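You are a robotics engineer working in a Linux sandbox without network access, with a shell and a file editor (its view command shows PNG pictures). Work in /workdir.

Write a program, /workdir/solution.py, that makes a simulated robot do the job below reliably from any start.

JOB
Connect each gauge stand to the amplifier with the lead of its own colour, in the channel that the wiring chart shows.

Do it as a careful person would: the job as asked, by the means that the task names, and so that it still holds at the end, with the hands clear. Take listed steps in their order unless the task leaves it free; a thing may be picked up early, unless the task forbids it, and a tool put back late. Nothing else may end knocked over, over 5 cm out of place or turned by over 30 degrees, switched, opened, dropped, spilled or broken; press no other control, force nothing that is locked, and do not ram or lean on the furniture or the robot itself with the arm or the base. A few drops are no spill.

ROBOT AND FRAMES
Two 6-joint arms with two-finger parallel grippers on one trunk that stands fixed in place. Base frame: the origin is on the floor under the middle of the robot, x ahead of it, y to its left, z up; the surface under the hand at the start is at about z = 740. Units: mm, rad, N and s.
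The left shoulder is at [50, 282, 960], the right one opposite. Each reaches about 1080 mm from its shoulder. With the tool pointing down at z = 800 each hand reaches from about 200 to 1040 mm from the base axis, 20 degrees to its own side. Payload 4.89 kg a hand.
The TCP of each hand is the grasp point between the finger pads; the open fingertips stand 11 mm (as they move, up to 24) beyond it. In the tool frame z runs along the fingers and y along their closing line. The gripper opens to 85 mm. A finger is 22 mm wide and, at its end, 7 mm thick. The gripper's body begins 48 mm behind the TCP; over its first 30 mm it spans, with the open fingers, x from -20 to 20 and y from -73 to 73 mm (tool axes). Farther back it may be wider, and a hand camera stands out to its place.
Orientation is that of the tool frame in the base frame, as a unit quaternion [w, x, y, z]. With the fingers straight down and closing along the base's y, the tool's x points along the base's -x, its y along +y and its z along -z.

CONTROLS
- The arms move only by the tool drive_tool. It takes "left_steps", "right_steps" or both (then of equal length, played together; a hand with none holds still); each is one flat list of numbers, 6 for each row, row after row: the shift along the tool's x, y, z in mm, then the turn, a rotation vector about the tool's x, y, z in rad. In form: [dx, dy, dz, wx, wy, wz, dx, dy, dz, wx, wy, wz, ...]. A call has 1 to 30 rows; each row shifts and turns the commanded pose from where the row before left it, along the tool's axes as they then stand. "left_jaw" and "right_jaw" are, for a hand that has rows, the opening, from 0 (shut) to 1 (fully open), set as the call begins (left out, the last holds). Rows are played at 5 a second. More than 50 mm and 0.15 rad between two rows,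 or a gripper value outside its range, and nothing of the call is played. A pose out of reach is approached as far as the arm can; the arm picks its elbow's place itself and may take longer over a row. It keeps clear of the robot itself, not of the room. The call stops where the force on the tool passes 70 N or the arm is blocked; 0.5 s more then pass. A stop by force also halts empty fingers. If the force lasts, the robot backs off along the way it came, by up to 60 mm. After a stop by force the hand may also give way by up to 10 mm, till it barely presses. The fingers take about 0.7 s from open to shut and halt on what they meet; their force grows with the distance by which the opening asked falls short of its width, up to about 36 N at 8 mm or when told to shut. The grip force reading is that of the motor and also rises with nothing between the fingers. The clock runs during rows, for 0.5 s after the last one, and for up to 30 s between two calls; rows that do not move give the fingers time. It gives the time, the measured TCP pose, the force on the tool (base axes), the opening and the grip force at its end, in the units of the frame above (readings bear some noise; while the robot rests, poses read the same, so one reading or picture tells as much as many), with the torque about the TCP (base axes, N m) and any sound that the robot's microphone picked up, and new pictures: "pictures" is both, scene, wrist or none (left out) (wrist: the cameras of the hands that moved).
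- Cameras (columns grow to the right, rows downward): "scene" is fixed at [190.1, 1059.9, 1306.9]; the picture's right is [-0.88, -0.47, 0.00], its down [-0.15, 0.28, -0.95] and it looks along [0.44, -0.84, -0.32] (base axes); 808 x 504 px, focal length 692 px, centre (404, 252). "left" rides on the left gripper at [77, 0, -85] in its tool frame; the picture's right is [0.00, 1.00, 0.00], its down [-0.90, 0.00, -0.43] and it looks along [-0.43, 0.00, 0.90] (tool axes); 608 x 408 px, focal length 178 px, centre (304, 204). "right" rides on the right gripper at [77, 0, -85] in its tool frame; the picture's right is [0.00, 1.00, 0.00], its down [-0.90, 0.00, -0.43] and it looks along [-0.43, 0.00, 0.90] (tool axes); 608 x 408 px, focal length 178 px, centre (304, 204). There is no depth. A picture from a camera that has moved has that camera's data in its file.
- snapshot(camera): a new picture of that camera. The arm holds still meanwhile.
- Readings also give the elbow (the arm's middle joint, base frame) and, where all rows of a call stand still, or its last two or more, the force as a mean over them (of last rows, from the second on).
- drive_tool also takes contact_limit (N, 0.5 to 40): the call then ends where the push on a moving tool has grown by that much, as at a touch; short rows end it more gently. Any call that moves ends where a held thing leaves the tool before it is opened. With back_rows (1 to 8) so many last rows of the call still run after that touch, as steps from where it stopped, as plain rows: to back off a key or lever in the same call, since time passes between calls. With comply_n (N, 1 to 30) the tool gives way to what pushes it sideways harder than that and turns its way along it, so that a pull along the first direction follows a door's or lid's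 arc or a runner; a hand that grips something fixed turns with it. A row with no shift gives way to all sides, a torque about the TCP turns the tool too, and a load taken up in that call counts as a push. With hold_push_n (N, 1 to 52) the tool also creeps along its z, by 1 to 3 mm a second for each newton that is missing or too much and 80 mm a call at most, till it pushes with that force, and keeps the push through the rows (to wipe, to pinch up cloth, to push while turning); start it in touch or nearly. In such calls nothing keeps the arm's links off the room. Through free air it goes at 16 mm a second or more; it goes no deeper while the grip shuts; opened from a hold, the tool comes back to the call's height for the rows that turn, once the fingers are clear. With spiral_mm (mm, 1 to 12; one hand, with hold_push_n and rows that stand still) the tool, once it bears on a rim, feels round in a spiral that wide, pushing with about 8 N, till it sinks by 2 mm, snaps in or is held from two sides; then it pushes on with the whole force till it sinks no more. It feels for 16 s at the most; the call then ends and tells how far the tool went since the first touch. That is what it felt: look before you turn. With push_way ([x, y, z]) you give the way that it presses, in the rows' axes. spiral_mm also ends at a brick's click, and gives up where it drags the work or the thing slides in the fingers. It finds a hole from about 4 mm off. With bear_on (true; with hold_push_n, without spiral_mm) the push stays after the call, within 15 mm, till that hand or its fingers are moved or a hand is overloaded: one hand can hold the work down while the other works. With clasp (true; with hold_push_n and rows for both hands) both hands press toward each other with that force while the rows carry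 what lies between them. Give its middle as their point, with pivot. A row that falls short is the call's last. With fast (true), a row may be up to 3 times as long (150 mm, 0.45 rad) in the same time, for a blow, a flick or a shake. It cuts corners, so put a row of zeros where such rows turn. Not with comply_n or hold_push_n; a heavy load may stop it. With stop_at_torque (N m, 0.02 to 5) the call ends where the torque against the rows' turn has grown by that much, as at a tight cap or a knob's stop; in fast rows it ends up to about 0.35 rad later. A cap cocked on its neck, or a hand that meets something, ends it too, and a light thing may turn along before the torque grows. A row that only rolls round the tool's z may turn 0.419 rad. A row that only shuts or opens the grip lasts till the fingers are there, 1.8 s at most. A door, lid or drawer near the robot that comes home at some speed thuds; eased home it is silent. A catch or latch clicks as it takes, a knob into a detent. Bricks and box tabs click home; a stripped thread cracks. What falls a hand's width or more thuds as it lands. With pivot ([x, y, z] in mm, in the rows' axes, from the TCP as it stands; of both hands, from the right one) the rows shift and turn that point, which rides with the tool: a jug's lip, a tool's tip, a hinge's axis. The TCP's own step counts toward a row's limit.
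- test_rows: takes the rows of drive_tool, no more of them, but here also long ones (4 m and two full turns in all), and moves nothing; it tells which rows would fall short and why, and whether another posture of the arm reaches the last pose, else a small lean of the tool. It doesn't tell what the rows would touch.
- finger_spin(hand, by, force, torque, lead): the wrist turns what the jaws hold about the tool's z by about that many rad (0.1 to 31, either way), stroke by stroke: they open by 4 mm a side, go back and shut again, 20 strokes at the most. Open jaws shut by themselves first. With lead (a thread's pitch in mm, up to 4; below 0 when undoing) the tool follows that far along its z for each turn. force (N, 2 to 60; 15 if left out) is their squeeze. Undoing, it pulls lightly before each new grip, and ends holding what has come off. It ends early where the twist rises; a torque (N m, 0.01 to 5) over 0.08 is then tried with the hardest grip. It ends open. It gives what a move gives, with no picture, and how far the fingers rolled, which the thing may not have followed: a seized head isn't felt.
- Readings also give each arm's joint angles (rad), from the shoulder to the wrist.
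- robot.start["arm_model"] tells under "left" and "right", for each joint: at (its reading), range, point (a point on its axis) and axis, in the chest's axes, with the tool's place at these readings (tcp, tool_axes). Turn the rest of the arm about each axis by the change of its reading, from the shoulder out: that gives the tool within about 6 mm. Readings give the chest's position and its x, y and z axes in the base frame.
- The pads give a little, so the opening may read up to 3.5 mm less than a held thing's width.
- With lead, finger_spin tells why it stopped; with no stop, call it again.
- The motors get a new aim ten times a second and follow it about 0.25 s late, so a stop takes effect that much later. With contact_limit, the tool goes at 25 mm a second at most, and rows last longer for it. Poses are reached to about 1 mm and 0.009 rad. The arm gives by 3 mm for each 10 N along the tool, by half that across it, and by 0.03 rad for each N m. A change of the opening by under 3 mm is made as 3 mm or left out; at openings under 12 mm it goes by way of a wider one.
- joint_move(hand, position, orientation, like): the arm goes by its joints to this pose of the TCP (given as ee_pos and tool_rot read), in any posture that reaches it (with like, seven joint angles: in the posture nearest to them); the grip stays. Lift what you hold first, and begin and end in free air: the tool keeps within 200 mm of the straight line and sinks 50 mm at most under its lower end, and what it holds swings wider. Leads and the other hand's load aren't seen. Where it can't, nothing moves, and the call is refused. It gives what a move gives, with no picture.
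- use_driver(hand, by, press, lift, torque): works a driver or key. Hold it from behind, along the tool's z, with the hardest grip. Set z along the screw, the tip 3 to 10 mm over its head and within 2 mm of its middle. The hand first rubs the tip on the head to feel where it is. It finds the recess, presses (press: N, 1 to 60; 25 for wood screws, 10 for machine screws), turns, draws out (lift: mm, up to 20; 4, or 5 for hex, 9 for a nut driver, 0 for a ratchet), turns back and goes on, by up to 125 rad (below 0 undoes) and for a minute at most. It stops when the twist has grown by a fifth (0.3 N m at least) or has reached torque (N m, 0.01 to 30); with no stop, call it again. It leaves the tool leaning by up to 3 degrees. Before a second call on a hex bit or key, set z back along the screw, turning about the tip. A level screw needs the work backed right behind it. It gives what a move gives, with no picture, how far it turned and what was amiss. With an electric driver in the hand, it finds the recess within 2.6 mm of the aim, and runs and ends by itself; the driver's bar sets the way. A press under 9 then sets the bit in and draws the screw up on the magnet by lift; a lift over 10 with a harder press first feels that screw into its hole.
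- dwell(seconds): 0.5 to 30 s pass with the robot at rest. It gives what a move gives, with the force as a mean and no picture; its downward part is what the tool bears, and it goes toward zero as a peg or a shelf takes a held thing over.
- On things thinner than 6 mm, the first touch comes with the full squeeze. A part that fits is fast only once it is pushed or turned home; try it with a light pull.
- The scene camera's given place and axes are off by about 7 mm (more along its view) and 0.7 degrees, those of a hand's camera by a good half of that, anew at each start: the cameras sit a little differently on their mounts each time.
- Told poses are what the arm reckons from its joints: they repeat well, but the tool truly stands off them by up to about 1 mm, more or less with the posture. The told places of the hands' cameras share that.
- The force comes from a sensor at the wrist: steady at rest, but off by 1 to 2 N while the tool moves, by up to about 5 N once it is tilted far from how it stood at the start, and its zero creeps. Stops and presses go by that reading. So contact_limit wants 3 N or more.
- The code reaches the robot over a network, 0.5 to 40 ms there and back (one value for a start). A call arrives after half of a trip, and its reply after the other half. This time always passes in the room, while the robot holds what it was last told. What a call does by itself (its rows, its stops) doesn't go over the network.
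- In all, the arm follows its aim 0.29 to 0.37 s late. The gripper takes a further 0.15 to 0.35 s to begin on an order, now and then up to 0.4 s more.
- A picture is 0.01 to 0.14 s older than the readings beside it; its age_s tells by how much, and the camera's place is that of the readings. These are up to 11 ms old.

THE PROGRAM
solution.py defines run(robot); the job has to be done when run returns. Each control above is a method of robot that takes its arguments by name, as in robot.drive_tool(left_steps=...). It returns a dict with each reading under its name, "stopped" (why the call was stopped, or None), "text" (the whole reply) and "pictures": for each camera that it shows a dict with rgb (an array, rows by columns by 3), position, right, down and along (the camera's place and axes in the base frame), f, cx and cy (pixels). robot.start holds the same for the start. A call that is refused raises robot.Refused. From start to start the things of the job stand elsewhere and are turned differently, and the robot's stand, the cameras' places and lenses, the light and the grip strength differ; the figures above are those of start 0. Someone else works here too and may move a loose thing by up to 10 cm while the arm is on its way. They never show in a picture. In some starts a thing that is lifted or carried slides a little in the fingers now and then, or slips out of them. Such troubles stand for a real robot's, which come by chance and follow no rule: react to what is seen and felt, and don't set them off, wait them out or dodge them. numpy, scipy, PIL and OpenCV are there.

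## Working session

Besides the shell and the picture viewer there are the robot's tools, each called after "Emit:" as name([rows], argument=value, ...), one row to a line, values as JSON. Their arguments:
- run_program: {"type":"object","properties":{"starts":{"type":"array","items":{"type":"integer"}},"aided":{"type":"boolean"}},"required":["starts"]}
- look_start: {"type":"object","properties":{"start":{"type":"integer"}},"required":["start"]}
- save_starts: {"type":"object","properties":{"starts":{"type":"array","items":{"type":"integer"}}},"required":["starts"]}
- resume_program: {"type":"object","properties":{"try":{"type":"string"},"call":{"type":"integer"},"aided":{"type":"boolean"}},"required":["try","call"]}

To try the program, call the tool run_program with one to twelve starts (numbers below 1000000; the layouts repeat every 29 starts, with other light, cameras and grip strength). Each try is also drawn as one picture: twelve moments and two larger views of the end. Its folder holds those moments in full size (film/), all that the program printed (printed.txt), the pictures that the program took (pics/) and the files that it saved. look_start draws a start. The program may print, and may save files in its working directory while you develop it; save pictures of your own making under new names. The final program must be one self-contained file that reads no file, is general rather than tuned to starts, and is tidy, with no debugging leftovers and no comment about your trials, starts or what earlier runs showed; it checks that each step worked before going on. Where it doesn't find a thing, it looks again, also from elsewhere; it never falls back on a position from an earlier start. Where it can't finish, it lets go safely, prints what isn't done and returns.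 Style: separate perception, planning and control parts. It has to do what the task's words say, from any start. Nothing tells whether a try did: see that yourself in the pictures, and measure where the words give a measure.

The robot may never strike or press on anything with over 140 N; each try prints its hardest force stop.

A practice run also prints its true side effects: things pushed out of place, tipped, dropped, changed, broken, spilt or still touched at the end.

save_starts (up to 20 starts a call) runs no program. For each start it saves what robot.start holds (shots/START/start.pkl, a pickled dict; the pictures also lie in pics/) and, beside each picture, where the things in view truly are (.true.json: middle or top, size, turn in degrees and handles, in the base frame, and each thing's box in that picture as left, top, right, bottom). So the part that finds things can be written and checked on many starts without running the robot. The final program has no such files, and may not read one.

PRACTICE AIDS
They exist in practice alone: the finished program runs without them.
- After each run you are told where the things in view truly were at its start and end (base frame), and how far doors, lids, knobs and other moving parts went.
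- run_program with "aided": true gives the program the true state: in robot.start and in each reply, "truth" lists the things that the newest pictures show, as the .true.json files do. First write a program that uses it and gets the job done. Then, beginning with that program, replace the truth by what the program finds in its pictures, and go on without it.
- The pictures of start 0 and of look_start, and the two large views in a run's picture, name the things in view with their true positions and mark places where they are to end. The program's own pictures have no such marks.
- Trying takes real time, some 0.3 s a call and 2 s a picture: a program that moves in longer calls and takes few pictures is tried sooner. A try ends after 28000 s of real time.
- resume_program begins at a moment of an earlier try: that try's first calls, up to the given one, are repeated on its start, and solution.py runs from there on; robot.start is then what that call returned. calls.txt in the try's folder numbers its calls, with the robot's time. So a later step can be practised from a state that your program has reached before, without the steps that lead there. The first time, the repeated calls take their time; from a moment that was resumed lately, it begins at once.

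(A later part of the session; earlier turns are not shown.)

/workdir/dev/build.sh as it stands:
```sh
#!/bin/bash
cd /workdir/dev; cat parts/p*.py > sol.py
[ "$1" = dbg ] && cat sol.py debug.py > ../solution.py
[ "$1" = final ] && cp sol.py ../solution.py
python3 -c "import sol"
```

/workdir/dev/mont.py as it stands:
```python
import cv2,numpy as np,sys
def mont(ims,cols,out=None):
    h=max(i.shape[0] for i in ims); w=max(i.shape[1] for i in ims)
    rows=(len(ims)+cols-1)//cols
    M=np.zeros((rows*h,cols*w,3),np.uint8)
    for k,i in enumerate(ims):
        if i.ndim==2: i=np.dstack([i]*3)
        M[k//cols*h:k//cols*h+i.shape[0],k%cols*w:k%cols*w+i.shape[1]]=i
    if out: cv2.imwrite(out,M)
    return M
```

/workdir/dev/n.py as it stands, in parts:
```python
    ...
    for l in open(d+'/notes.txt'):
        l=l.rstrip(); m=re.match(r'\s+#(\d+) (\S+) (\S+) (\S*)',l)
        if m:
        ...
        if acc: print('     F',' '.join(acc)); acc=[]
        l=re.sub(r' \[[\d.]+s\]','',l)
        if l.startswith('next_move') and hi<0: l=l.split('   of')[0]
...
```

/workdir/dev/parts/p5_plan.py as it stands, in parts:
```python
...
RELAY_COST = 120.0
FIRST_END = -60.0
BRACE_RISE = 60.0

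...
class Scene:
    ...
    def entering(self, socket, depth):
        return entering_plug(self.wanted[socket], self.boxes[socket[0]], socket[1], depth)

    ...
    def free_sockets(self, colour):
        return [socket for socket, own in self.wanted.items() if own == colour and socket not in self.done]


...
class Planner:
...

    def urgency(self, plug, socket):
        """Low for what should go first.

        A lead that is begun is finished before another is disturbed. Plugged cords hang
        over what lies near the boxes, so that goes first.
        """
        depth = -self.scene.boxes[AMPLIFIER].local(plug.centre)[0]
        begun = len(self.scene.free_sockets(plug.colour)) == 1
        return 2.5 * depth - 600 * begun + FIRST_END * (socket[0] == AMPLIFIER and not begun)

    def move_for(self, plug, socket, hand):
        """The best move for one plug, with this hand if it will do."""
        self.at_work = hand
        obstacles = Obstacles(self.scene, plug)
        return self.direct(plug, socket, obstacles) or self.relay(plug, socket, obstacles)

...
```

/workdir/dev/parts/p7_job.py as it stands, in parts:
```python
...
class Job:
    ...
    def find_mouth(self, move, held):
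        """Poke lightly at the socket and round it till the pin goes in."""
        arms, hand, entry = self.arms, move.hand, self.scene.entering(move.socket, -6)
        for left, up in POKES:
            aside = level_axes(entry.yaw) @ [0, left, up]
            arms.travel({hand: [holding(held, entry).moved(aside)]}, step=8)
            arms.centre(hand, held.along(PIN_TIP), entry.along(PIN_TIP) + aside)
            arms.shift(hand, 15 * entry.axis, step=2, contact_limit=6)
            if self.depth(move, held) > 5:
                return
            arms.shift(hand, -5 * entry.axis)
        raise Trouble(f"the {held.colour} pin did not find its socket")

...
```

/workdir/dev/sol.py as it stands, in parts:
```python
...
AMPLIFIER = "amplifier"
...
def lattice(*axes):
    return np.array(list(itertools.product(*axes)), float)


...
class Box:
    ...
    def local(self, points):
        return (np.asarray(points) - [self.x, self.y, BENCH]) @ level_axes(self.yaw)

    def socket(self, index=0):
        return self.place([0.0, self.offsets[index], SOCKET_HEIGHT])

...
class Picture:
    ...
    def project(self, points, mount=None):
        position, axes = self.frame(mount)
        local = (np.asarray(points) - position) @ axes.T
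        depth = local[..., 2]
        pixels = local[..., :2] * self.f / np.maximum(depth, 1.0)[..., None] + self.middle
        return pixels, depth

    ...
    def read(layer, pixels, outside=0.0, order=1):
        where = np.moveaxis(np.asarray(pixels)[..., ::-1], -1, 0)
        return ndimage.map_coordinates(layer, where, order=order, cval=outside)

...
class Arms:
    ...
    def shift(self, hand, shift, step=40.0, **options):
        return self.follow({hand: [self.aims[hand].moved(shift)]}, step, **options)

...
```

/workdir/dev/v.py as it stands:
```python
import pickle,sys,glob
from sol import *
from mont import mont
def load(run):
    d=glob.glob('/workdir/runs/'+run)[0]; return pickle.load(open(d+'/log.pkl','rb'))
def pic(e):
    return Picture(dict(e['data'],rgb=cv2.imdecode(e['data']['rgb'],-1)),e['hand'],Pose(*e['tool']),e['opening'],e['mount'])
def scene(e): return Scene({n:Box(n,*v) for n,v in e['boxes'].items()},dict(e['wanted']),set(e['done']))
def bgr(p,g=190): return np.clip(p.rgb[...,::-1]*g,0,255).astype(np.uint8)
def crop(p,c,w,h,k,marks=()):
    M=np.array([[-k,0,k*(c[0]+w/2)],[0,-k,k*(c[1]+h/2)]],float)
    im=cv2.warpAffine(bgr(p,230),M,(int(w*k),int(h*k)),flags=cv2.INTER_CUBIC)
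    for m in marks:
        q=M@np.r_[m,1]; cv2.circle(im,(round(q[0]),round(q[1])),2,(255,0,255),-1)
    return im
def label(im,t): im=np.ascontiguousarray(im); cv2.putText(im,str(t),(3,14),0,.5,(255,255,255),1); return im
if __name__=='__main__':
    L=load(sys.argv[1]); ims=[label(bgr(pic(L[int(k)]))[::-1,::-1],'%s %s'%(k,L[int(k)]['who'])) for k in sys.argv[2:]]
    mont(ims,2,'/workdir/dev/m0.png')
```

View /workdir/runs/011_start16/film.png

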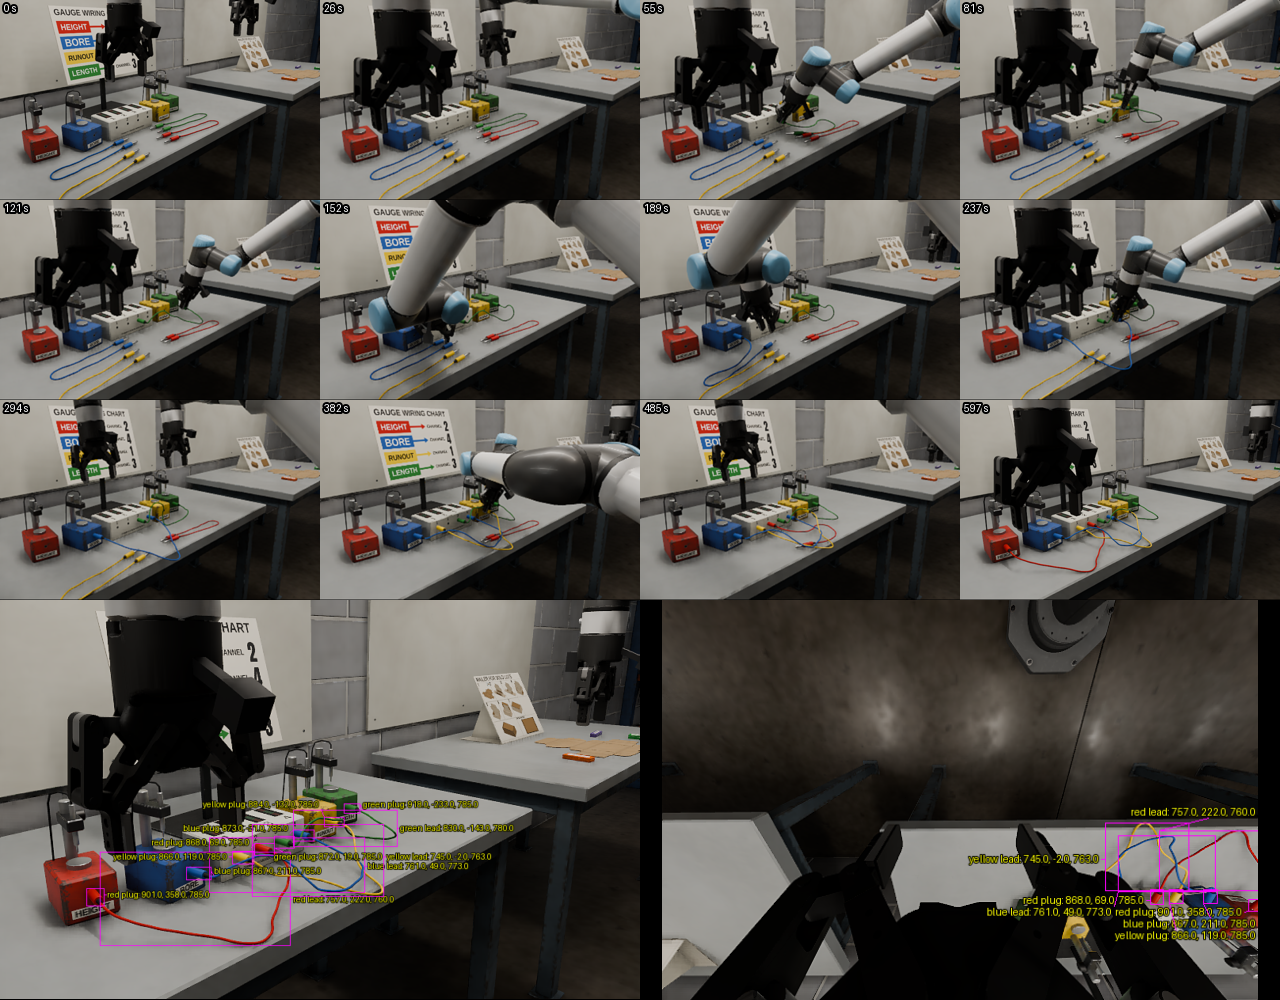

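```bash
cd /workdir/dev; python3 n.py '011_start16' 204 233; python3 n.py '011_start16' 50 58;  python3 n.py '011_start16' 135 170; python3 v.py 011_start16 19 20 47 48
```

```text
== 011_start16
#204 pic46 left approach
#204 pic46 move_for y(752,56,-17|1.01)->y1 L t20 s0 a0 o22 c14
#205 t343.4 pick/go L[745.6, 58.6, 822.5] F[0.0, -1.4, -1.0] w22.0 e0.9/0.002
#206 t344.7 pick L[745.7, 58.5, 787.0] F[0.0, -1.1, -0.1] w22.0 e1.3/0.002
#207 t347.0 pick L[746.1, 57.8, 767.0] F[0.1, -1.5, -0.4] w22.0 e1.4/0.002
#208 t348.2 pick L[746.0, 57.8, 767.0] F[0.1, -1.7, 0.0] w14.0 e1.3/0.002
#209 pic47 left pick
#209 pic47 boot_slide ('yellow', [-1.5, 0.79])
#210 t362.9 line_up/carry_to/carry L[813.8, -129.0, 801.3] F[0.3, -1.3, -0.9] w14.0 e1.5/0.004
#211 pic48 left line_up
#211 pic48 boot_slide ('yellow', [0.0, 0.78])
#211 pic48 socket_offset [-0.1, -0.1]
#212 t364.5 find_mouth L[829.9, -129.8, 805.3] F[0.3, -1.0, -1.1] w14.0 e1.8/0.003
#213 t365.5 find_mouth L[829.3, -128.9, 805.3] F[0.9, -1.6, -1.7] w14.0 e1.1/0.003
#214 t366.6 find_mouth L[827.9, -129.0, 804.9] F[1.2, -1.6, -0.6] w14.0 e0.6/0.003
#215 t369.1 find_mouth L[842.6, -129.4, 805.2] F[-0.1, -0.6, -1.7] w14.0 e0.5/0.003
#216 t370.5 push_home/push L[849.2, -129.4, 804.9] F[-3.8, -0.5, -0.6] w14.0 e0.5/0.004
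#217 t372.0 push_home/push L[853.8, -129.4, 805.0] F[-11.6, 1.9, 1.6] w14.0 e2.8/0.007
#218 t373.5 push_home/push L[859.5, -129.4, 805.3] F[-12.1, 3.1, 0.8] w14.0 e3.1/0.007
#219 t374.5 push_home/push L[860.0, -129.5, 805.3] F[-17.4, 4.7, 0.7] w14.0 e4.6/0.013
#220 t375.6 push_home/push L[860.5, -129.7, 805.1] F[-21.6, 5.7, 0.6] w14.0 e5.9/0.015
#221 t376.6 push_home/push L[860.8, -129.7, 804.9] F[-24.7, 5.5, 1.0] w14.0 e7.1/0.018
#222 t377.7 push_home/push L[861.9, -129.7, 804.8] F[-24.6, 5.9, 0.8] w14.0 e7.5/0.023
#223 t378.8 push_home/push L[863.2, -129.5, 804.7] F[-27.9, 6.0, 0.7] w14.0 e7.7/0.025
#224 t379.9 push_home/push L[863.6, -129.6, 804.7] F[-31.9, 7.5, 0.8] w14.0 e8.8/0.027
#225 t380.9 push_home/push L[864.0, -130.2, 804.6] F[-33.7, 6.6, 2.3] w14.0 e9.9/0.027
#226 t382.0 push_home/push L[864.8, -131.2, 804.6] F[-35.0, 6.2, 2.6] w14.0 e10.6/0.031
#227 t383.1 push_home/push L[865.9, -131.8, 804.8] F[-34.8, 4.1, 1.9] w14.0 e11.1/0.030
#228 t384.1 push_home/push L[867.0, -132.3, 805.0] F[-35.5, 2.7, 2.0] w14.0 e11.6/0.030
#229 t385.2 push_home/push L[868.7, -132.4, 804.7] F[-35.2, 1.9, 1.1] w14.0 e11.4/0.028
#230 t386.2 push_home/push L[874.0, -132.4, 804.5] F[-23.1, -1.1, -0.4] w14.0 e7.7/0.020
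#231 t387.3 push_home/push L[873.1, -132.1, 804.3] F[3.6, -9.9, -2.6] w14.0 e2.3/0.010
#232 t389.4 push_home/release L[873.1, -132.2, 804.3] F[0.0, -1.6, -0.7] w25.6 e2.4/0.009
#233 t391.1 push_home/release L[874.1, -129.6, 860.4] F[0.9, -0.7, -1.2] w25.6 e0.8/0.004
#233 pic48 TROUBLE the yellow plug did not snap home
== 011_start16
#50 pic19 right approach
#50 pic19 move_for g(802,-2,47|0.84)->g1 R t20 s0 a0 o29 c0
#51 t69.6 pick/go R[796.6, -6.8, 821.7] F[-1.1, -1.2, 0.0] w28.3 e1.0/0.004
#52 t70.9 pick R[796.7, -7.0, 785.5] F[-0.5, -0.7, 0.0] w28.3 e0.9/0.004
#53 t73.2 pick R[796.7, -7.0, 766.2] F[-0.4, -0.5, 0.6] w28.9 e1.1/0.004
#54 t74.4 pick R[796.8, -7.2, 766.9] F[-0.7, -0.2, 1.5] w14.0 e0.5/0.004
#55 pic20 right pick
#55 pic20 boot_slide ('green', [-6.5, 0.85])
#56 t81.1 line_up/carry_to/carry R[810.1, -53.9, 848.2] F[-1.6, 2.0, -2.7] w13.7 e2.0/0.019   row 7 : the force on the tool changed by as mu
#56 pic20 TROUBLE the green lead caught on something
#57 t84.3 put_aside/lay_down/carry_to/carry R[817.0, -65.1, 836.7] F[-1.4, 5.2, -2.6] w13.7 e4.9/0.029   row 4 : the force on the tool chang
#57 pic20 TROUBLE the green lead caught on something
#58 t87.4 choose_move/look_from/go L[813.8, 216.6, 985.8] F[0.2, 0.0, 0.2] w85.2 e0.9/0.007 R[812.9, -124.1, 980.5] F[-0.9, -0.6, -0.5] w85.
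== 011_start16
#135 pic38 right line_up
#135 pic38 boot_slide ('blue', [-0.25, 0.82])
#135 pic38 socket_offset [-1.1, 0.4]
#136 t237.3 find_mouth R[820.1, -30.1, 804.1] F[-2.5, -2.0, -0.6] w13.7 e1.3/0.008
#137 t238.4 find_mouth R[819.3, -30.9, 804.0] F[-2.3, -2.1, -0.4] w13.7 e1.7/0.008
#138 t239.4 find_mouth R[818.8, -30.0, 804.2] F[-2.3, -1.8, -0.3] w13.7 e1.4/0.008
#139 t241.6 find_mouth R[829.6, -30.0, 804.8] F[-2.9, -1.3, -0.9] w13.7 e0.5/0.008   row 8 : the force on the tool changed by as much as was
#140 t242.7 find_mouth R[824.9, -29.8, 804.6] F[-2.6, -1.2, -0.6] w13.7 e0.5/0.008
#141 t243.7 find_mouth R[818.5, -30.7, 802.4] F[-2.1, -1.4, -0.7] w13.7 e0.7/0.006
#142 t245.9 find_mouth R[828.7, -30.4, 802.8] F[-4.2, -0.8, -0.2] w13.7 e0.5/0.006   row 8 : the force on the tool changed by as much as was
#143 t247.0 find_mouth R[824.0, -30.1, 802.8] F[-2.1, -0.7, -0.2] w13.7 e0.4/0.008
#144 t248.1 find_mouth R[818.9, -30.5, 806.2] F[-1.9, -1.2, -0.7] w13.7 e0.8/0.008
#145 t250.5 find_mouth R[834.3, -29.8, 806.9] F[-2.9, -2.0, -1.6] w13.7 e0.4/0.006
#146 t252.0 push_home/push R[837.8, -29.9, 806.6] F[-8.9, -1.1, -1.4] w13.7 e1.6/0.005
#147 t253.2 push_home/push R[838.0, -29.9, 806.7] F[-19.2, -2.8, 0.0] w13.7 e4.8/0.008
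#148 t254.3 push_home/push R[838.1, -30.0, 806.4] F[-2.4, -0.6, -3.4] w13.7 e0.9/0.006
#148 pic38 brace ([957.0, 50.0, 838.0], [-40.0, 35.0, 0.0])
#149 t258.5 push_home/brace/go L[957.3, 51.2, 897.7] F[-0.4, -1.8, -1.6] w0.0 e1.3/0.005
#150 t260.1 push_home/brace L[957.6, 51.5, 847.6] F[0.4, -1.0, 0.1] w0.0 e1.7/0.005
#151 t261.2 push_home/brace L[957.6, 49.8, 848.3] F[0.4, -1.4, -1.7] w0.0 e0.7/0.006
#152 t262.9 push_home/brace L[957.8, 49.9, 837.5] F[0.3, -1.6, 0.9] w0.0 e0.8/0.002   row 6 : the force on the tool changed by as much as wa
#153 t265.2 push_home/brace L[957.4, 50.1, 837.4] F[-5.0, -0.5, 31.9] w0.0 e0.4/0.021
#154 t266.7 push_home/push R[838.3, -29.9, 806.6] F[-22.2, -4.5, -1.2] w13.7 e6.0/0.009
#155 t268.2 push_home/push R[847.4, -30.2, 805.2] F[-16.6, -4.5, -5.0] w14.0 e4.3/0.010
#156 t269.4 push_home/push R[849.4, -30.3, 805.3] F[-18.9, -5.2, -2.6] w14.0 e6.2/0.017
#157 t270.7 push_home/push R[851.0, -30.3, 805.0] F[-23.9, -5.9, -3.4] w14.0 e7.3/0.014
#158 t271.8 push_home/push R[851.1, -30.3, 805.0] F[-29.1, -7.1, -3.4] w14.0 e8.6/0.019
#159 t272.8 push_home/push R[855.0, -31.1, 804.5] F[-23.4, -7.4, -4.7] w14.0 e6.7/0.017
#160 t273.9 push_home/push R[856.0, -31.0, 804.8] F[-24.5, -6.9, -3.9] w14.0 e7.0/0.017
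#161 t274.9 push_home/push R[857.5, -30.9, 804.7] F[-23.9, -6.5, -3.3] w14.0 e7.0/0.017
#162 t276.0 push_home/push R[858.9, -31.1, 804.7] F[-25.6, -7.2, -3.8] w14.0 e7.1/0.017
#163 t277.1 push_home/push R[860.4, -31.0, 804.6] F[-23.7, -6.4, -3.1] w14.0 e7.2/0.017
#164 t278.1 push_home/push R[862.2, -31.1, 804.5] F[-23.3, -6.6, -3.0] w14.0 e6.9/0.017 snap
#165 t279.2 push_home/push R[862.0, -31.1, 804.3] F[-0.9, -3.6, -6.9] w14.0 e3.2/0.009
#166 t281.1 push_home L[957.9, 49.3, 886.4] F[0.2, -1.2, -1.4] w0.0 e11.6/0.018
#167 t282.1 push_home L[957.2, 49.7, 898.6] F[0.5, -1.5, -1.1] w0.0 e0.7/0.008
#168 t286.2 push_home/go L[499.6, 448.3, 1000.9] F[1.1, -1.1, -0.2] w0.0 e2.0/0.006
#169 t287.3 push_home/go L[500.0, 451.0, 999.9] F[0.0, -1.8, -0.4] w0.0 e1.0/0.006
#170 t289.4 push_home/release R[862.0, -31.2, 804.5] F[-2.7, -1.3, -0.5] w25.6 e3.0/0.009
```

View /workdir/dev/m0.png

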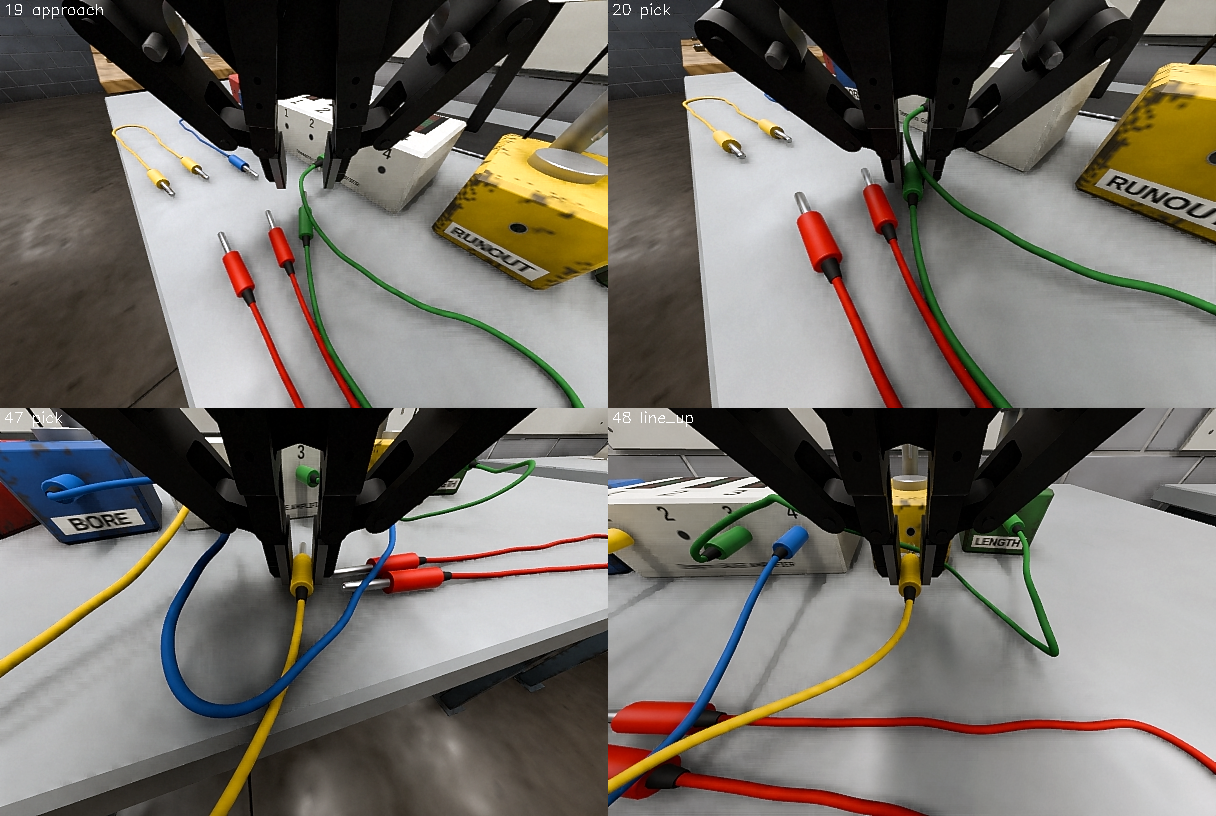

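```bash
cd /workdir; for r in 011_start0 011_start16; do grep -o ' rt[0-9]*' runs/$r/notes.txt | tail -1; ls -la --time-style=full-iso runs/$r | head -12; done; grep -v '^   #' runs/011_start16/notes.txt | grep -o '^[a-z_]* \[[0-9.]*s\]' | awk '{gsub(/[\[\]s]/,"",$2); t[$1]+=$2} END {for (k in t) print k,t[k]}'; python3 - <<'E'
import re,collections
prev=(0,0); acc=collections.defaultdict(lambda:[0,0,0])
for l in open('/workdir/runs/011_start0/notes.txt'):
    m=re.match(r'\s+#(\d+) t([\d.]+) rt(\d+) (\S+)',l)
    if m:
        t,rt=float(m[2]),float(m[3]); a=acc[m[4]]; a[0]+=1; a[1]+=t-prev[0]; a[2]+=rt-prev[1]; prev=(t,rt)
for k,v in acc.items(): print(k,[round(x) for x in v])
E
```

```text
 rt1008
total 18228
drwxr-xr-x  4 agent agent     4096 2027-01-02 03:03:31.923587060 +0000 .
drwxr-xr-x 17 agent agent     4096 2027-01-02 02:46:27.731549627 +0000 ..
-rw-r--r--  1 agent agent     5076 1970-01-01 00:00:00.000000000 +0000 calls.txt
drwxr-xr-x  2 agent agent     4096 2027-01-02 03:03:31.883587059 +0000 film
-rw-r--r--  1 agent agent  1559923 1970-01-01 00:00:00.000000000 +0000 film.png
-rw-r--r--  1 agent agent 16963246 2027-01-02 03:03:16.775586507 +0000 log.pkl
-rw-r--r--  1 agent agent    22952 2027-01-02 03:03:16.767586506 +0000 notes.txt
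drwxr-xr-x  2 agent agent     4096 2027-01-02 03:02:17.541954885 +0000 pics
-rw-r--r--  1 agent agent       31 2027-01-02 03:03:16.767586506 +0000 printed.txt
-rw-r--r--  1 agent agent    78334 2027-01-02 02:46:27.735426367 +0000 solution.py
 rt1516
total 27808
drwxr-xr-x  4 agent agent     4096 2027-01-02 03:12:02.691605728 +0000 .
drwxr-xr-x 17 agent agent     4096 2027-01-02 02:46:27.731549627 +0000 ..
-rw-r--r--  1 agent agent     7642 1970-01-01 00:00:00.000000000 +0000 calls.txt
drwxr-xr-x  2 agent agent     4096 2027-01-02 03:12:02.659605727 +0000 film
-rw-r--r--  1 agent agent  1520144 1970-01-01 00:00:00.000000000 +0000 film.png
-rw-r--r--  1 agent agent 26798557 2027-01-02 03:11:44.575605066 +0000 log.pkl
-rw-r--r--  1 agent agent    35310 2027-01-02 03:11:44.560253348 +0000 notes.txt
drwxr-xr-x  2 agent agent     4096 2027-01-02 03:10:59.630706476 +0000 pics
-rw-r--r--  1 agent agent      130 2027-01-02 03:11:44.560253348 +0000 printed.txt
-rw-r--r--  1 agent agent    78334 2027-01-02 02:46:27.548744079 +0000 solution.py
boot_slide 0
calibrate 1
survey 5.9
move_for 3.1
brace 0.1
wiring_from 0
socket_offset 0
next_move 4.8
survey/look_from/go [5, 12, 16]
read_wiring/look_from/go [1, 4, 6]
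choose_move/look_from/go [9, 26, 23]
approach/go [17, 61, 64]
pick/go [8, 10, 13]
pick [24, 40, 42]
line_up/carry_to/carry [8, 121, 434]
find_mouth [27, 45, 135]
push_home/push [57, 72, 207]
push_home/release [16, 26, 29]
push_home/brace/go [1, 4, 9]
push_home/brace [3, 6, 13]
push_home [2, 3, 6]
push_home/go [1, 4, 9]
go [2, 4, 2]
```

```bash
cd /workdir/dev; python3 - <<'E'
p='parts/p5_plan.py'; s=open(p).read()
s=s.replace('FIRST_END = -60.0\n','CROSSING_COST = 400.0\n')
old=s[s.index('    def urgency(self, plug, socket):'):s.index('    def move_for(')]
new='''    def crosses(self, plug, socket):
        """Whether the cord would cross itself: of two plugs side by side, the left is for the left socket."""
        mates = [other for other in self.scene.loose if other.colour == plug.colour and other is not plug]
        others = [other for other in self.scene.free_sockets(plug.colour) if other != socket]
        if not mates or not others:
            return False
        plug_side = np.cross(plug.axis + mates[0].axis, plug.centre - mates[0].centre)[2]
        return plug_side * (self.scene.entering(socket, 0).centre - self.scene.entering(others[0], 0).centre)[1] < 0

    def urgency(self, plug, socket):
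        """Low for what should go first.

        A lead that is begun is finished before another is disturbed. Plugged cords hang
        over what lies near the boxes, so that goes first.
        """
        depth = -self.scene.boxes[AMPLIFIER].local(plug.centre)[0]
        begun = len(self.scene.free_sockets(plug.colour)) == 1
        return 2.5 * depth - 600 * begun + CROSSING_COST * self.crosses(plug, socket)

'''
s=s.replace(old,new); open(p,'w').write(s)
p='parts/p7_job.py'; s=open(p).read()
s=s.replace("arms.shift(hand, 15 * entry.axis, step=2, contact_limit=6)","arms.shift(hand, 15 * entry.axis, step=1, contact_limit=5)")
open(p,'w').write(s)
E
./build.sh dbg; python3 t7.py 2>&1 | grep -- '->' | head -3
```

```text
010_start16 12 g(846,-59,85|0.98)->g1 R t35 s-25 a0 o40 c56 1.2 0.1
010_start16 15 b(840,141,-85|0.99)->b1 L t28 s34 a0 o46 c70 1.3 0.1
010_start16 29 b(794,125,-62|1.02)->b1 L t20 s0 a0 o29 c0 1.5 0.7
```

Emit:
run_program(starts=[1,3,5,6,7,9,10,16], aided=true)

```text
start 1: the program ran to its end; ended at 524 s after 305 calls; force stops 0; side effects: none; picture: runs/012_start1/film.png
truly, at the start (base frame, mm): red lead middle [586.0, -271.0, 742.0]; red plug middle [605.0, -116.0, 747.0], turned -15.0 degrees; red plug middle [645.0, -127.0, 747.0], turned -15.0 degrees; blue lead middle [768.0, 269.0, 743.0]; blue plug middle [755.0, 114.0, 747.0], turned 9.0 degrees; blue plug middle [797.0, 116.0, 747.0], turned -179.0 degrees; yellow lead middle [579.0, 125.0, 736.0]; yellow plug middle [634.0, -20.0, 747.0], turned -148.0 degrees; yellow plug middle [670.0, 1.0, 747.0], turned -149.0 degrees; green lead middle [791.0, -370.0, 743.0]; green plug middle [742.0, -223.0, 747.0], turned 17.0 degrees; green plug middle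 [784.0, -215.0, 747.0], turned -172.0 degrees; gauge stand middle [880.0, 268.0, 834.0], turned -88.0 degrees; gauge stand middle [879.0, -230.0, 834.0], turned -104.0 degrees; gauge stand middle [905.0, 143.0, 834.0], turned -85.0 degrees; gauge stand middle [913.0, -367.0, 834.0], turned -99.0 degrees
truly, at the end (base frame, mm): red lead middle [672.0, 136.0, 760.0]; red plug middle [824.0, 267.0, 785.0], turned 89.0 degrees; red plug middle [773.0, -25.0, 785.0], turned 89.0 degrees; blue lead middle [691.0, -25.0, 788.0]; blue plug middle [772.0, -125.0, 785.0], turned -95.0 degrees; blue plug middle [841.0, 137.0, 785.0], turned -89.0 degrees; yellow lead middle [782.0, 166.0, 780.0]; yellow plug middle [700.0, 99.0, 748.0], turned -50.0 degrees; yellow plug middle [772.0, 25.0, 785.0], turned -91.0 degrees; green lead middle [683.0, -231.0, 761.0]; green plug middle [772.0, -75.0, 785.0], turned -88.0 degrees; green plug middle [850.0, -357.0, 785.0], turned -97.0 degrees
Trying again: the yellow lead caught on something.
Trying again: the yellow plug has slid in the fingers.
Trying again: the yellow plug did not snap home.
Trying again: the red plug did not snap home.
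All four stands are connected.

start 3: the program ran to its end; ended at 479 s after 298 calls; force stops 0; side effects: none; picture: runs/012_start3/film.png
truly, at the start (base frame, mm): red lead middle [636.0, -227.0, 740.0]; red plug middle [663.0, -74.0, 747.0], turned -19.0 degrees; red plug middle [703.0, -87.0, 747.0], turned -19.0 degrees; blue lead middle [785.0, 186.0, 743.0]; blue plug middle [774.0, 30.0, 747.0], turned 10.0 degrees; blue plug middle [815.0, 33.0, 747.0], turned -178.0 degrees; yellow lead middle [664.0, 246.0, 743.0]; yellow plug middle [667.0, 90.0, 747.0], turned -178.0 degrees; yellow plug middle [708.0, 97.0, 747.0], turned 13.0 degrees; green lead middle [799.0, -271.0, 743.0]; green plug middle [774.0, -121.0, 747.0], turned 12.0 degrees; green plug middle [816.0, -114.0, 747.0], turned -172.0 degrees; gauge stand middle [887.0, -364.0, 834.0], turned -124.0 degrees; gauge stand middle [898.0, -227.0, 834.0], turned -99.0 degrees
truly, at the end (base frame, mm): red lead middle [663.0, -28.0, 680.0]; red plug middle [617.0, -33.0, 444.0], turned -82.0 degrees; red plug middle [866.0, -13.0, 785.0], turned -94.0 degrees; blue lead middle [770.0, -10.0, 770.0]; blue plug middle [859.0, -113.0, 785.0], turned -105.0 degrees; blue plug middle [855.0, 125.0, 785.0], turned -87.0 degrees; yellow lead middle [715.0, -72.0, 764.0]; yellow plug middle [835.0, -216.0, 785.0], turned -101.0 degrees; yellow plug middle [870.0, 36.0, 785.0], turned 151.0 degrees; green lead middle [724.0, -124.0, 751.0]; green plug middle [862.0, -63.0, 785.0], turned -92.0 degrees; green plug middle [852.0, -90.0, 747.0], turned -28.0 degrees
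Trying again: no room to take the green plug.
Trying again: the yellow plug has slid in the fingers.
Trying again: no grip was settled on.
Trying again: a hand did not reach its place.
Trying again: a hand did not reach its place.
Trying again: a hand did not reach its place.
Trying again: a hand did not reach its place.
Trying again: a hand did not reach its place.
Trying again: a hand did not reach its place.
Not done: the red lead is not in the red stand.
Not done: the green lead is not in the green stand.

start 5: the program ran to its end; ended at 495 s after 289 calls; force stops 0; side effects: none; picture: runs/012_start5/film.png
truly, at the start (base frame, mm): red lead middle [593.0, -121.0, 742.0]; red plug middle [610.0, 34.0, 747.0], turned -14.0 degrees; red plug middle [651.0, 23.0, 747.0], turned -14.0 degrees; blue lead middle [696.0, 368.0, 743.0]; blue plug middle [755.0, 223.0, 747.0], turned 35.0 degrees; blue plug middle [791.0, 244.0, 747.0], turned -152.0 degrees; yellow lead middle [666.0, 271.0, 743.0]; yellow plug middle [684.0, 117.0, 747.0], turned -173.0 degrees; yellow plug middle [725.0, 127.0, 747.0], turned 18.0 degrees; green lead middle [766.0, -266.0, 743.0]; green plug middle [734.0, -114.0, 747.0], turned 11.0 degrees; green plug middle [776.0, -111.0, 747.0], turned -179.0 degrees; gauge stand middle [851.0, 377.0, 834.0], turned -71.0 degrees; gauge stand middle [904.0, 219.0, 834.0], turned -91.0 degrees; gauge amplifier middle [836.0, 50.0, 776.0], turned -90.0 degrees; gauge stand middle [883.0, -256.0, 834.0], turned -105.0 degrees
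truly, at the end (base frame, mm): red lead middle [668.0, 173.0, 762.0]; red plug middle [790.0, 356.0, 785.0], turned -69.0 degrees; red plug middle [772.0, 75.0, 785.0], turned -84.0 degrees; blue lead middle [673.0, 121.0, 761.0]; blue plug middle [772.0, -25.0, 785.0], turned -93.0 degrees; blue plug middle [841.0, 220.0, 785.0], turned -100.0 degrees; yellow lead middle [696.0, 57.0, 774.0]; yellow plug middle [836.0, -113.0, 785.0], turned -97.0 degrees; yellow plug middle [773.0, 125.0, 785.0], turned -114.0 degrees; green lead middle [663.0, -112.0, 760.0]; green plug middle [772.0, 25.0, 785.0], turned -60.0 degrees; green plug middle [821.0, -239.0, 785.0], turned -72.0 degrees; gauge stand middle [851.0, 377.0, 834.0], turned -71.0 degrees
All four stands are connected.

start 6: the program ran to its end; ended at 754 s after 416 calls; force stops 0; side effects: none; picture: runs/012_start6/film.png
truly, at the start (base frame, mm): red lead middle [675.0, -320.0, 743.0]; red plug middle [671.0, -165.0, 747.0], turned -1.0 degrees; red plug middle [713.0, -169.0, 747.0], turned 0.0 degrees; blue lead middle [841.0, 135.0, 743.0]; blue plug middle [775.0, 2.0, 747.0], turned -30.0 degrees; blue plug middle [810.0, -20.0, 747.0], turned 146.0 degrees; yellow lead middle [705.0, 96.0, 743.0]; yellow plug middle [654.0, -51.0, 747.0], turned 162.0 degrees; yellow plug middle [695.0, -60.0, 747.0], turned -7.0 degrees; green lead middle [845.0, -283.0, 743.0]; green plug middle [791.0, -146.0, 747.0], turned 33.0 degrees; green plug middle [828.0, -126.0, 747.0], turned -153.0 degrees; gauge stand middle [925.0, -285.0, 834.0], turned -93.0 degrees
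truly, at the end (base frame, mm): red lead middle [740.0, 66.0, 764.0]; red plug middle [874.0, 212.0, 785.0], turned -82.0 degrees; red plug middle [874.0, -74.0, 785.0], turned -95.0 degrees; blue lead middle [723.0, -56.0, 755.0]; blue plug middle [863.0, -173.0, 785.0], turned -101.0 degrees; blue plug middle [857.0, 71.0, 785.0], turned -95.0 degrees; yellow lead middle [767.0, -91.0, 770.0]; yellow plug middle [862.0, -281.0, 785.0], turned -94.0 degrees; yellow plug middle [879.0, -24.0, 785.0], turned 96.0 degrees; green lead middle [786.0, -278.0, 763.0]; green plug middle [868.0, -123.0, 785.0], turned -96.0 degrees; green plug middle [866.0, -388.0, 785.0], turned -100.0 degrees
Trying again: the green plug did not snap home.
Trying again: the red lead caught on something.
Trying again: something lies under the fingers.
Trying again: the red pin did not find its socket.
All four stands are connected.

start 7: the program ran to its end; ended at 521 s after 309 calls; force stops 0; side effects: gauge lead red a on the floor; gauge lead red b on the floor; picture: runs/012_start7/film.png
truly, at the start (base frame, mm): red lead middle [679.0, -354.0, 743.0]; red plug middle [665.0, -198.0, 747.0], turned 175.0 degrees; red plug middle [702.0, -201.0, 747.0], turned 25.0 degrees; blue lead middle [764.0, 74.0, 743.0]; blue plug middle [744.0, -80.0, 747.0], turned 6.0 degrees; blue plug middle [786.0, -80.0, 747.0], turned 178.0 degrees; yellow lead middle [665.0, 156.0, 743.0]; yellow plug middle [665.0, 1.0, 747.0], turned -179.0 degrees; yellow plug middle [707.0, 6.0, 747.0], turned 12.0 degrees; green lead middle [762.0, -332.0, 743.0]; green plug middle [767.0, -178.0, 747.0], turned -4.0 degrees; green plug middle [808.0, -181.0, 747.0], turned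 160.0 degrees; gauge stand middle [926.0, -402.0, 834.0], turned -92.0 degrees; gauge stand middle [917.0, 198.0, 834.0], turned -93.0 degrees; gauge stand middle [925.0, -289.0, 834.0], turned -98.0 degrees
truly, at the end (base frame, mm): red lead middle [623.0, -29.0, 3.0]; red plug middle [478.0, -169.0, 7.0], turned 168.0 degrees; blue lead middle [713.0, -58.0, 762.0]; blue plug middle [836.0, -183.0, 785.0], turned -140.0 degrees; blue plug middle [869.0, 60.0, 785.0], turned -87.0 degrees; yellow lead middle [722.0, -133.0, 764.0]; yellow plug middle [861.0, -281.0, 785.0], turned -99.0 degrees; yellow plug middle [830.0, -34.0, 785.0], turned 103.0 degrees; green lead middle [713.0, -270.0, 760.0]; green plug middle [833.0, -134.0, 785.0], turned -75.0 degrees; green plug middle [863.0, -399.0, 785.0], turned -88.0 degrees
Trying again: the red plug slipped out.
Trying again: a hand did not reach its place.
Trying again: a hand did not reach its place.
Trying again: a hand did not reach its place.
Trying again: a hand did not reach its place.
Trying again: a hand did not reach its place.
Not done: the red lead is not in the red stand.
Not done: the red lead is not in channel 2.

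start 9: the program ran to its end; ended at 541 s after 342 calls; force stops 0; side effects: gauge lead yellow a on the floor; gauge lead yellow b on the floor; picture: runs/012_start9/film.png
truly, at the start (base frame, mm): red lead middle [647.0, -166.0, 743.0]; red plug middle [650.0, -10.0, 747.0], turned -7.0 degrees; red plug middle [692.0, -16.0, 747.0], turned -3.0 degrees; blue lead middle [779.0, 229.0, 743.0]; blue plug middle [750.0, 79.0, 747.0], turned -7.0 degrees; blue plug middle [791.0, 72.0, 747.0], turned 170.0 degrees; yellow lead middle [627.0, 340.0, 734.0]; yellow plug middle [657.0, 189.0, 747.0], turned -159.0 degrees; yellow plug middle [696.0, 203.0, 747.0], turned -160.0 degrees; green lead middle [781.0, -237.0, 743.0]; green plug middle [749.0, -88.0, 747.0], turned 14.0 degrees; green plug middle [791.0, -80.0, 747.0], turned -170.0 degrees; gauge stand middle [877.0, 351.0, 834.0], turned -97.0 degrees; gauge stand middle [881.0, -260.0, 834.0], turned -86.0 degrees; gauge stand middle [885.0, 238.0, 834.0], turned -78.0 degrees; gauge stand middle [889.0, -146.0, 834.0], turned -98.0 degrees
truly, at the end (base frame, mm): red lead middle [701.0, 211.0, 757.0]; red plug middle [814.0, 359.0, 785.0], turned -55.0 degrees; red plug middle [847.0, 75.0, 785.0], turned 90.0 degrees; blue lead middle [733.0, 96.0, 776.0]; blue plug middle [849.0, -25.0, 785.0], turned -85.0 degrees; blue plug middle [822.0, 224.0, 785.0], turned -78.0 degrees; yellow lead middle [582.0, 65.0, 4.0]; yellow plug middle [401.0, 96.0, 7.0], turned -92.0 degrees; green lead middle [704.0, -113.0, 762.0]; green plug middle [850.0, 25.0, 785.0], turned -85.0 degrees; green plug middle [818.0, -264.0, 785.0], turned 92.0 degrees; gauge stand middle [877.0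, 351.0, 834.0], turned -97.0 degrees
Trying again: the blue plug did not snap home.
Trying again: the green pin did not find its socket.
Trying again: a hand did not reach its place.
Trying again: a hand did not reach its place.
Trying again: a hand did not reach its place.
Trying again: a hand did not reach its place.
Trying again: a hand did not reach its place.
Trying again: a hand did not reach its place.
Not done: the yellow lead is not in the yellow stand.
Not done: the yellow lead is not in channel 1.

start 10: the program ran to its end; ended at 718 s after 297 calls; force stops 0; side effects: none; picture: runs/012_start10/film.png
truly, at the start (base frame, mm): red lead middle [570.0, -343.0, 731.0]; red plug middle [604.0, -193.0, 747.0], turned -23.0 degrees; red plug middle [643.0, -209.0, 747.0], turned -23.0 degrees; blue lead middle [734.0, 115.0, 743.0]; blue plug middle [703.0, -34.0, 747.0], turned -9.0 degrees; blue plug middle [743.0, -42.0, 747.0], turned 168.0 degrees; yellow lead middle [642.0, 138.0, 743.0]; yellow plug middle [607.0, -13.0, 747.0], turned 168.0 degrees; yellow plug middle [649.0, -18.0, 747.0], turned -1.0 degrees; green lead middle [725.0, -390.0, 743.0]; green plug middle [713.0, -235.0, 747.0], turned 3.0 degrees; green plug middle [755.0, -238.0, 747.0], turned 174.0 degrees; gauge stand middle [830.0, 61.0, 834.0], turned -91.0 degrees; gauge stand middle [835.0, 210.0, 834.0], turned -86.0 degrees; gauge stand middle [852.0, -275.0, 834.0], turned -93.0 degrees
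truly, at the end (base frame, mm): red lead middle [652.0, 32.0, 761.0]; red plug middle [771.0, 205.0, 785.0], turned 92.0 degrees; red plug middle [781.0, -79.0, 785.0], turned -91.0 degrees; blue lead middle [639.0, -47.0, 761.0]; blue plug middle [779.0, -178.0, 785.0], turned -93.0 degrees; blue plug middle [767.0, 61.0, 785.0], turned 91.0 degrees; yellow lead middle [648.0, -134.0, 760.0]; yellow plug middle [788.0, -273.0, 785.0], turned 92.0 degrees; yellow plug middle [782.0, -29.0, 785.0], turned 145.0 degrees; green lead middle [626.0, -104.0, 750.0]; green plug middle [780.0, -129.0, 785.0], turned -50.0 degrees; green plug middle [737.0, -214.0, 747.0], turned 54.0 degrees
Trying again: no plug that can be taken was found.
Trying again: no plug that can be taken was found.
Trying again: no plug that can be taken was found.
Trying again: no plug that can be taken was found.
Trying again: no plug that can be taken was found.
Trying again: no plug that can be taken was found.
Not done: the green lead is not in the green stand.

start 16: the program ran to its end; ended at 684 s after 389 calls; force stops 0; side effects: none; picture: runs/012_start16/film.png
truly, at the start (base frame, mm): red lead middle [729.0, -155.0, 743.0]; red plug middle [725.0, 1.0, 747.0], turned -1.0 degrees; red plug middle [767.0, -3.0, 747.0], turned 0.0 degrees; blue lead middle [809.0, 285.0, 743.0]; blue plug middle [799.0, 130.0, 747.0], turned 10.0 degrees; blue plug middle [841.0, 133.0, 747.0], turned -178.0 degrees; yellow lead middle [706.0, 318.0, 743.0]; yellow plug middle [705.0, 162.0, 747.0], turned -179.0 degrees; yellow plug middle [747.0, 168.0, 747.0], turned 12.0 degrees; green lead middle [813.0, -201.0, 743.0]; green plug middle [804.0, -46.0, 747.0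], turned 2.0 degrees; green plug middle [846.0, -49.0, 747.0], turned 173.0 degrees; gauge stand middle [929.0, 224.0, 834.0], turned -79.0 degrees; gauge stand middle [964.0, 349.0, 834.0], turned -99.0 degrees; gauge amplifier middle [932.0, 48.0, 776.0], turned -89.0 degrees
truly, at the end (base frame, mm): red lead middle [786.0, 171.0, 770.0]; red plug middle [899.0, 359.0, 785.0], turned -97.0 degrees; red plug middle [868.0, 71.0, 785.0], turned 91.0 degrees; blue lead middle [789.0, 146.0, 772.0]; blue plug middle [871.0, -29.0, 785.0], turned -89.0 degrees; blue plug middle [870.0, 213.0, 785.0], turned -82.0 degrees; yellow lead middle [758.0, 32.0, 763.0]; yellow plug middle [877.0, -129.0, 785.0], turned -89.0 degrees; yellow plug middle [867.0, 121.0, 785.0], turned -91.0 degrees; green lead middle [759.0, -114.0, 760.0]; green plug middle [870.0, 21.0, 785.0], turned -61.0 degrees; green plug middle [919.0, -233.0, 785.0], turned -87.0 degrees
Trying again: the blue plug did not snap home.
Trying again: the red lead caught on something.
Trying again: the red plug did not snap home.
Trying again: something lies under the fingers.
Trying again: something lies under the fingers.
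All four stands are connected.
```

```bash
cd /workdir/dev; cat > top.py <<'E'
# top.py RUN [first last] : rectified top view at each bench look
from v import *
def top(ps,sc,k=0.62,xr=(540,930),yh=470,z=747):
    yc=sc.boxes[AMPLIFIER].y
    xs=np.arange(xr[1],xr[0],-1/k); ys=np.arange(yc+yh,yc-yh,-1/k)
    g=lattice(xs,ys,[z]).reshape(len(xs),len(ys),3); out=np.zeros(g.shape,np.uint8); best=np.full(g.shape[:2],1e9)
    for p in ps:
        px,d=p.project(g); im=cv2.remap(bgr(p),*px.astype(np.float32).transpose(2,0,1),cv2.INTER_LINEAR)
        c=np.linalg.norm(g-p.eye,axis=2)+1000*(p.read(p.clear,px)<.5)+5000*(d<10); m=c<best; out[m]=im[m]; best[m]=c[m]
    return out
if __name__=='__main__':
    L=load(sys.argv[1]); ks=[k for k,e in enumerate(L[:-1]) if e['who'].startswith('choose') and e['hand']=='left' and not L[k-1]['who'].startswith('choose')]
    if len(sys.argv)>2: ks=[k for k in ks if int(sys.argv[2])<=k<=int(sys.argv[3])]
    x0=min(v[0] for v in L[ks[0]]['boxes'].values())
    mont([label(top([pic(L[k]),pic(L[k+1])],scene(L[k]),k=.5 if len(ks)>6 else .75,xr=(x0-260,x0+70),yh=440),k) for k in ks[:15]],3 if len(ks)>6 else 2,'/workdir/dev/m0.png')
E
cat > s.py <<'E'
# s.py RUNGLOB : one line per attempt
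import sys,re,glob
for d in sorted(glob.glob('/workdir/runs/'+sys.argv[1])):
    print('==',d[14:]); cur=''; call=0; pic=''; F=[]
    def flush():
        global cur,F
        if cur: print(cur+(' F<=%.0f'%max(F) if F else ''))
        cur='';F=[]
    for l in open(d+'/notes.txt'):
        l=l.rstrip(); m=re.match(r'\s+#(\d+) (\S+) (\S+) (\S*)',l)
        if m:
            call=int(m[1])
            if m[2].startswith('pic'): pic=m[2][3:]
            elif m[4].endswith('/push'): F.append(-float(re.search(r'F\[([^,]*)',l)[1])); cur+=' SNAP' if 'snap' in l else ''
            elif m[4].endswith('find_mouth') and 'stopped' in l: cur+=' !'
            continue
        l=re.sub(r' \[[\d.]+s\]','',l); w=l.split(' ',1)
        if w[0]=='next_move':
            if 'None' in l[:22] and 'lim3' in l: continue
            flush(); cur='#%d p%s '%(call,pic)+re.sub(r'\|[\d.]+|lim3 ','',w[1].split('   of')[0]); first=cur
        elif w[0]=='move_for':
            t=re.sub(r'\|[\d.]+| c\d+','',w[1].split('>')[-1])
            if t not in re.sub(r' c\d+','',first): cur+=' => '+t
        elif w[0]=='boot_slide':
            v=eval(w[1])[1]
            if abs(v[0])>3 or v[1]<.5: cur+=' boot%s'%v
        elif w[0]=='socket_offset':
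            v=eval(w[1])
            if v is None or max(map(abs,v))>1: cur+=' off%s'%v
        elif w[0]=='brace': cur+=' nobrace' if 'None' in l else ' brace'
        elif w[0]=='TROUBLE': cur+=' [#%d %s]'%(call,w[1][:60].replace('the ',''))
        elif w[0]=='survey': flush(); print('survey',l[7:].replace("'",'').replace(', ',','))
        elif w[0] not in('calibrate','wiring_from'): cur+=' {%s}'%l[:100]
    flush()
E
python3 s.py '012_start1'; python3 top.py 012_start1
```

```text
== 012_start1
survey {a: [779.5,-49.3,-0.0],r: [823.4,266.9,1.8],y: [824.3,-215.8,-13.4],g: [856.5,-357.1,-7.7],b: [848.7,139.0,4.4]}
#23 p13 b(797,127,-86)->b1 L t28 s15 a0 o35 c28 SNAP F<=16
#48 p18 b(766,88,-19)->a4 R t20 s0 a0 o29 c2 brace SNAP F<=18
#83 p23 g(744,-232,101)->a3 R t20 s-15 a0 o35 c22 SNAP F<=14
#106 p28 g(787,-197,7)->g1 R t28 s0 a0 o29 c6 SNAP F<=12
#133 p33 y(666,10,-60)->a1 L t20 s0 a0 o29 c0 SNAP F<=9
#160 p38 y(634,-26,-43)->y1 R t20 s0 a0 o29 c0 boot[-1.0, 0.44] [#169 yellow lead caught on something]
#176 p42 y(718,-177,-46)->y1 R t13 s0 a0 o29 c12 => y1 R t20 s0 a0 o29 boot[-12.0, 0.0] boot[6.5, 0.67] [#188 yellow plug has slid in fingers]
#195 p47 y(755,-194,-35)->y1 R t20 s0 a0 o29 c0 => y1 R t28 s0 a0 o29 boot[4.5, 0.61] [#224 yellow plug did not snap home] F<=41
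survey {a: [779.0,-49.3,-1.3],r: [823.4,266.9,1.7],y: [829.3,-216.0,-14.7],g: [856.8,-355.3,-9.6],b: [850.2,138.2,5.1]}
#243 p62 r(641,-136,75)->a2 L t20 s0 a0 o22 c14 => a2 L t20 s0 a-6 o22 off[0.6, 2.5] SNAP F<=16
#271 p67 r(610,36,46)->r1 L t20 s0 a0 o29 c0 [#303 red plug did not snap home] F<=37
```

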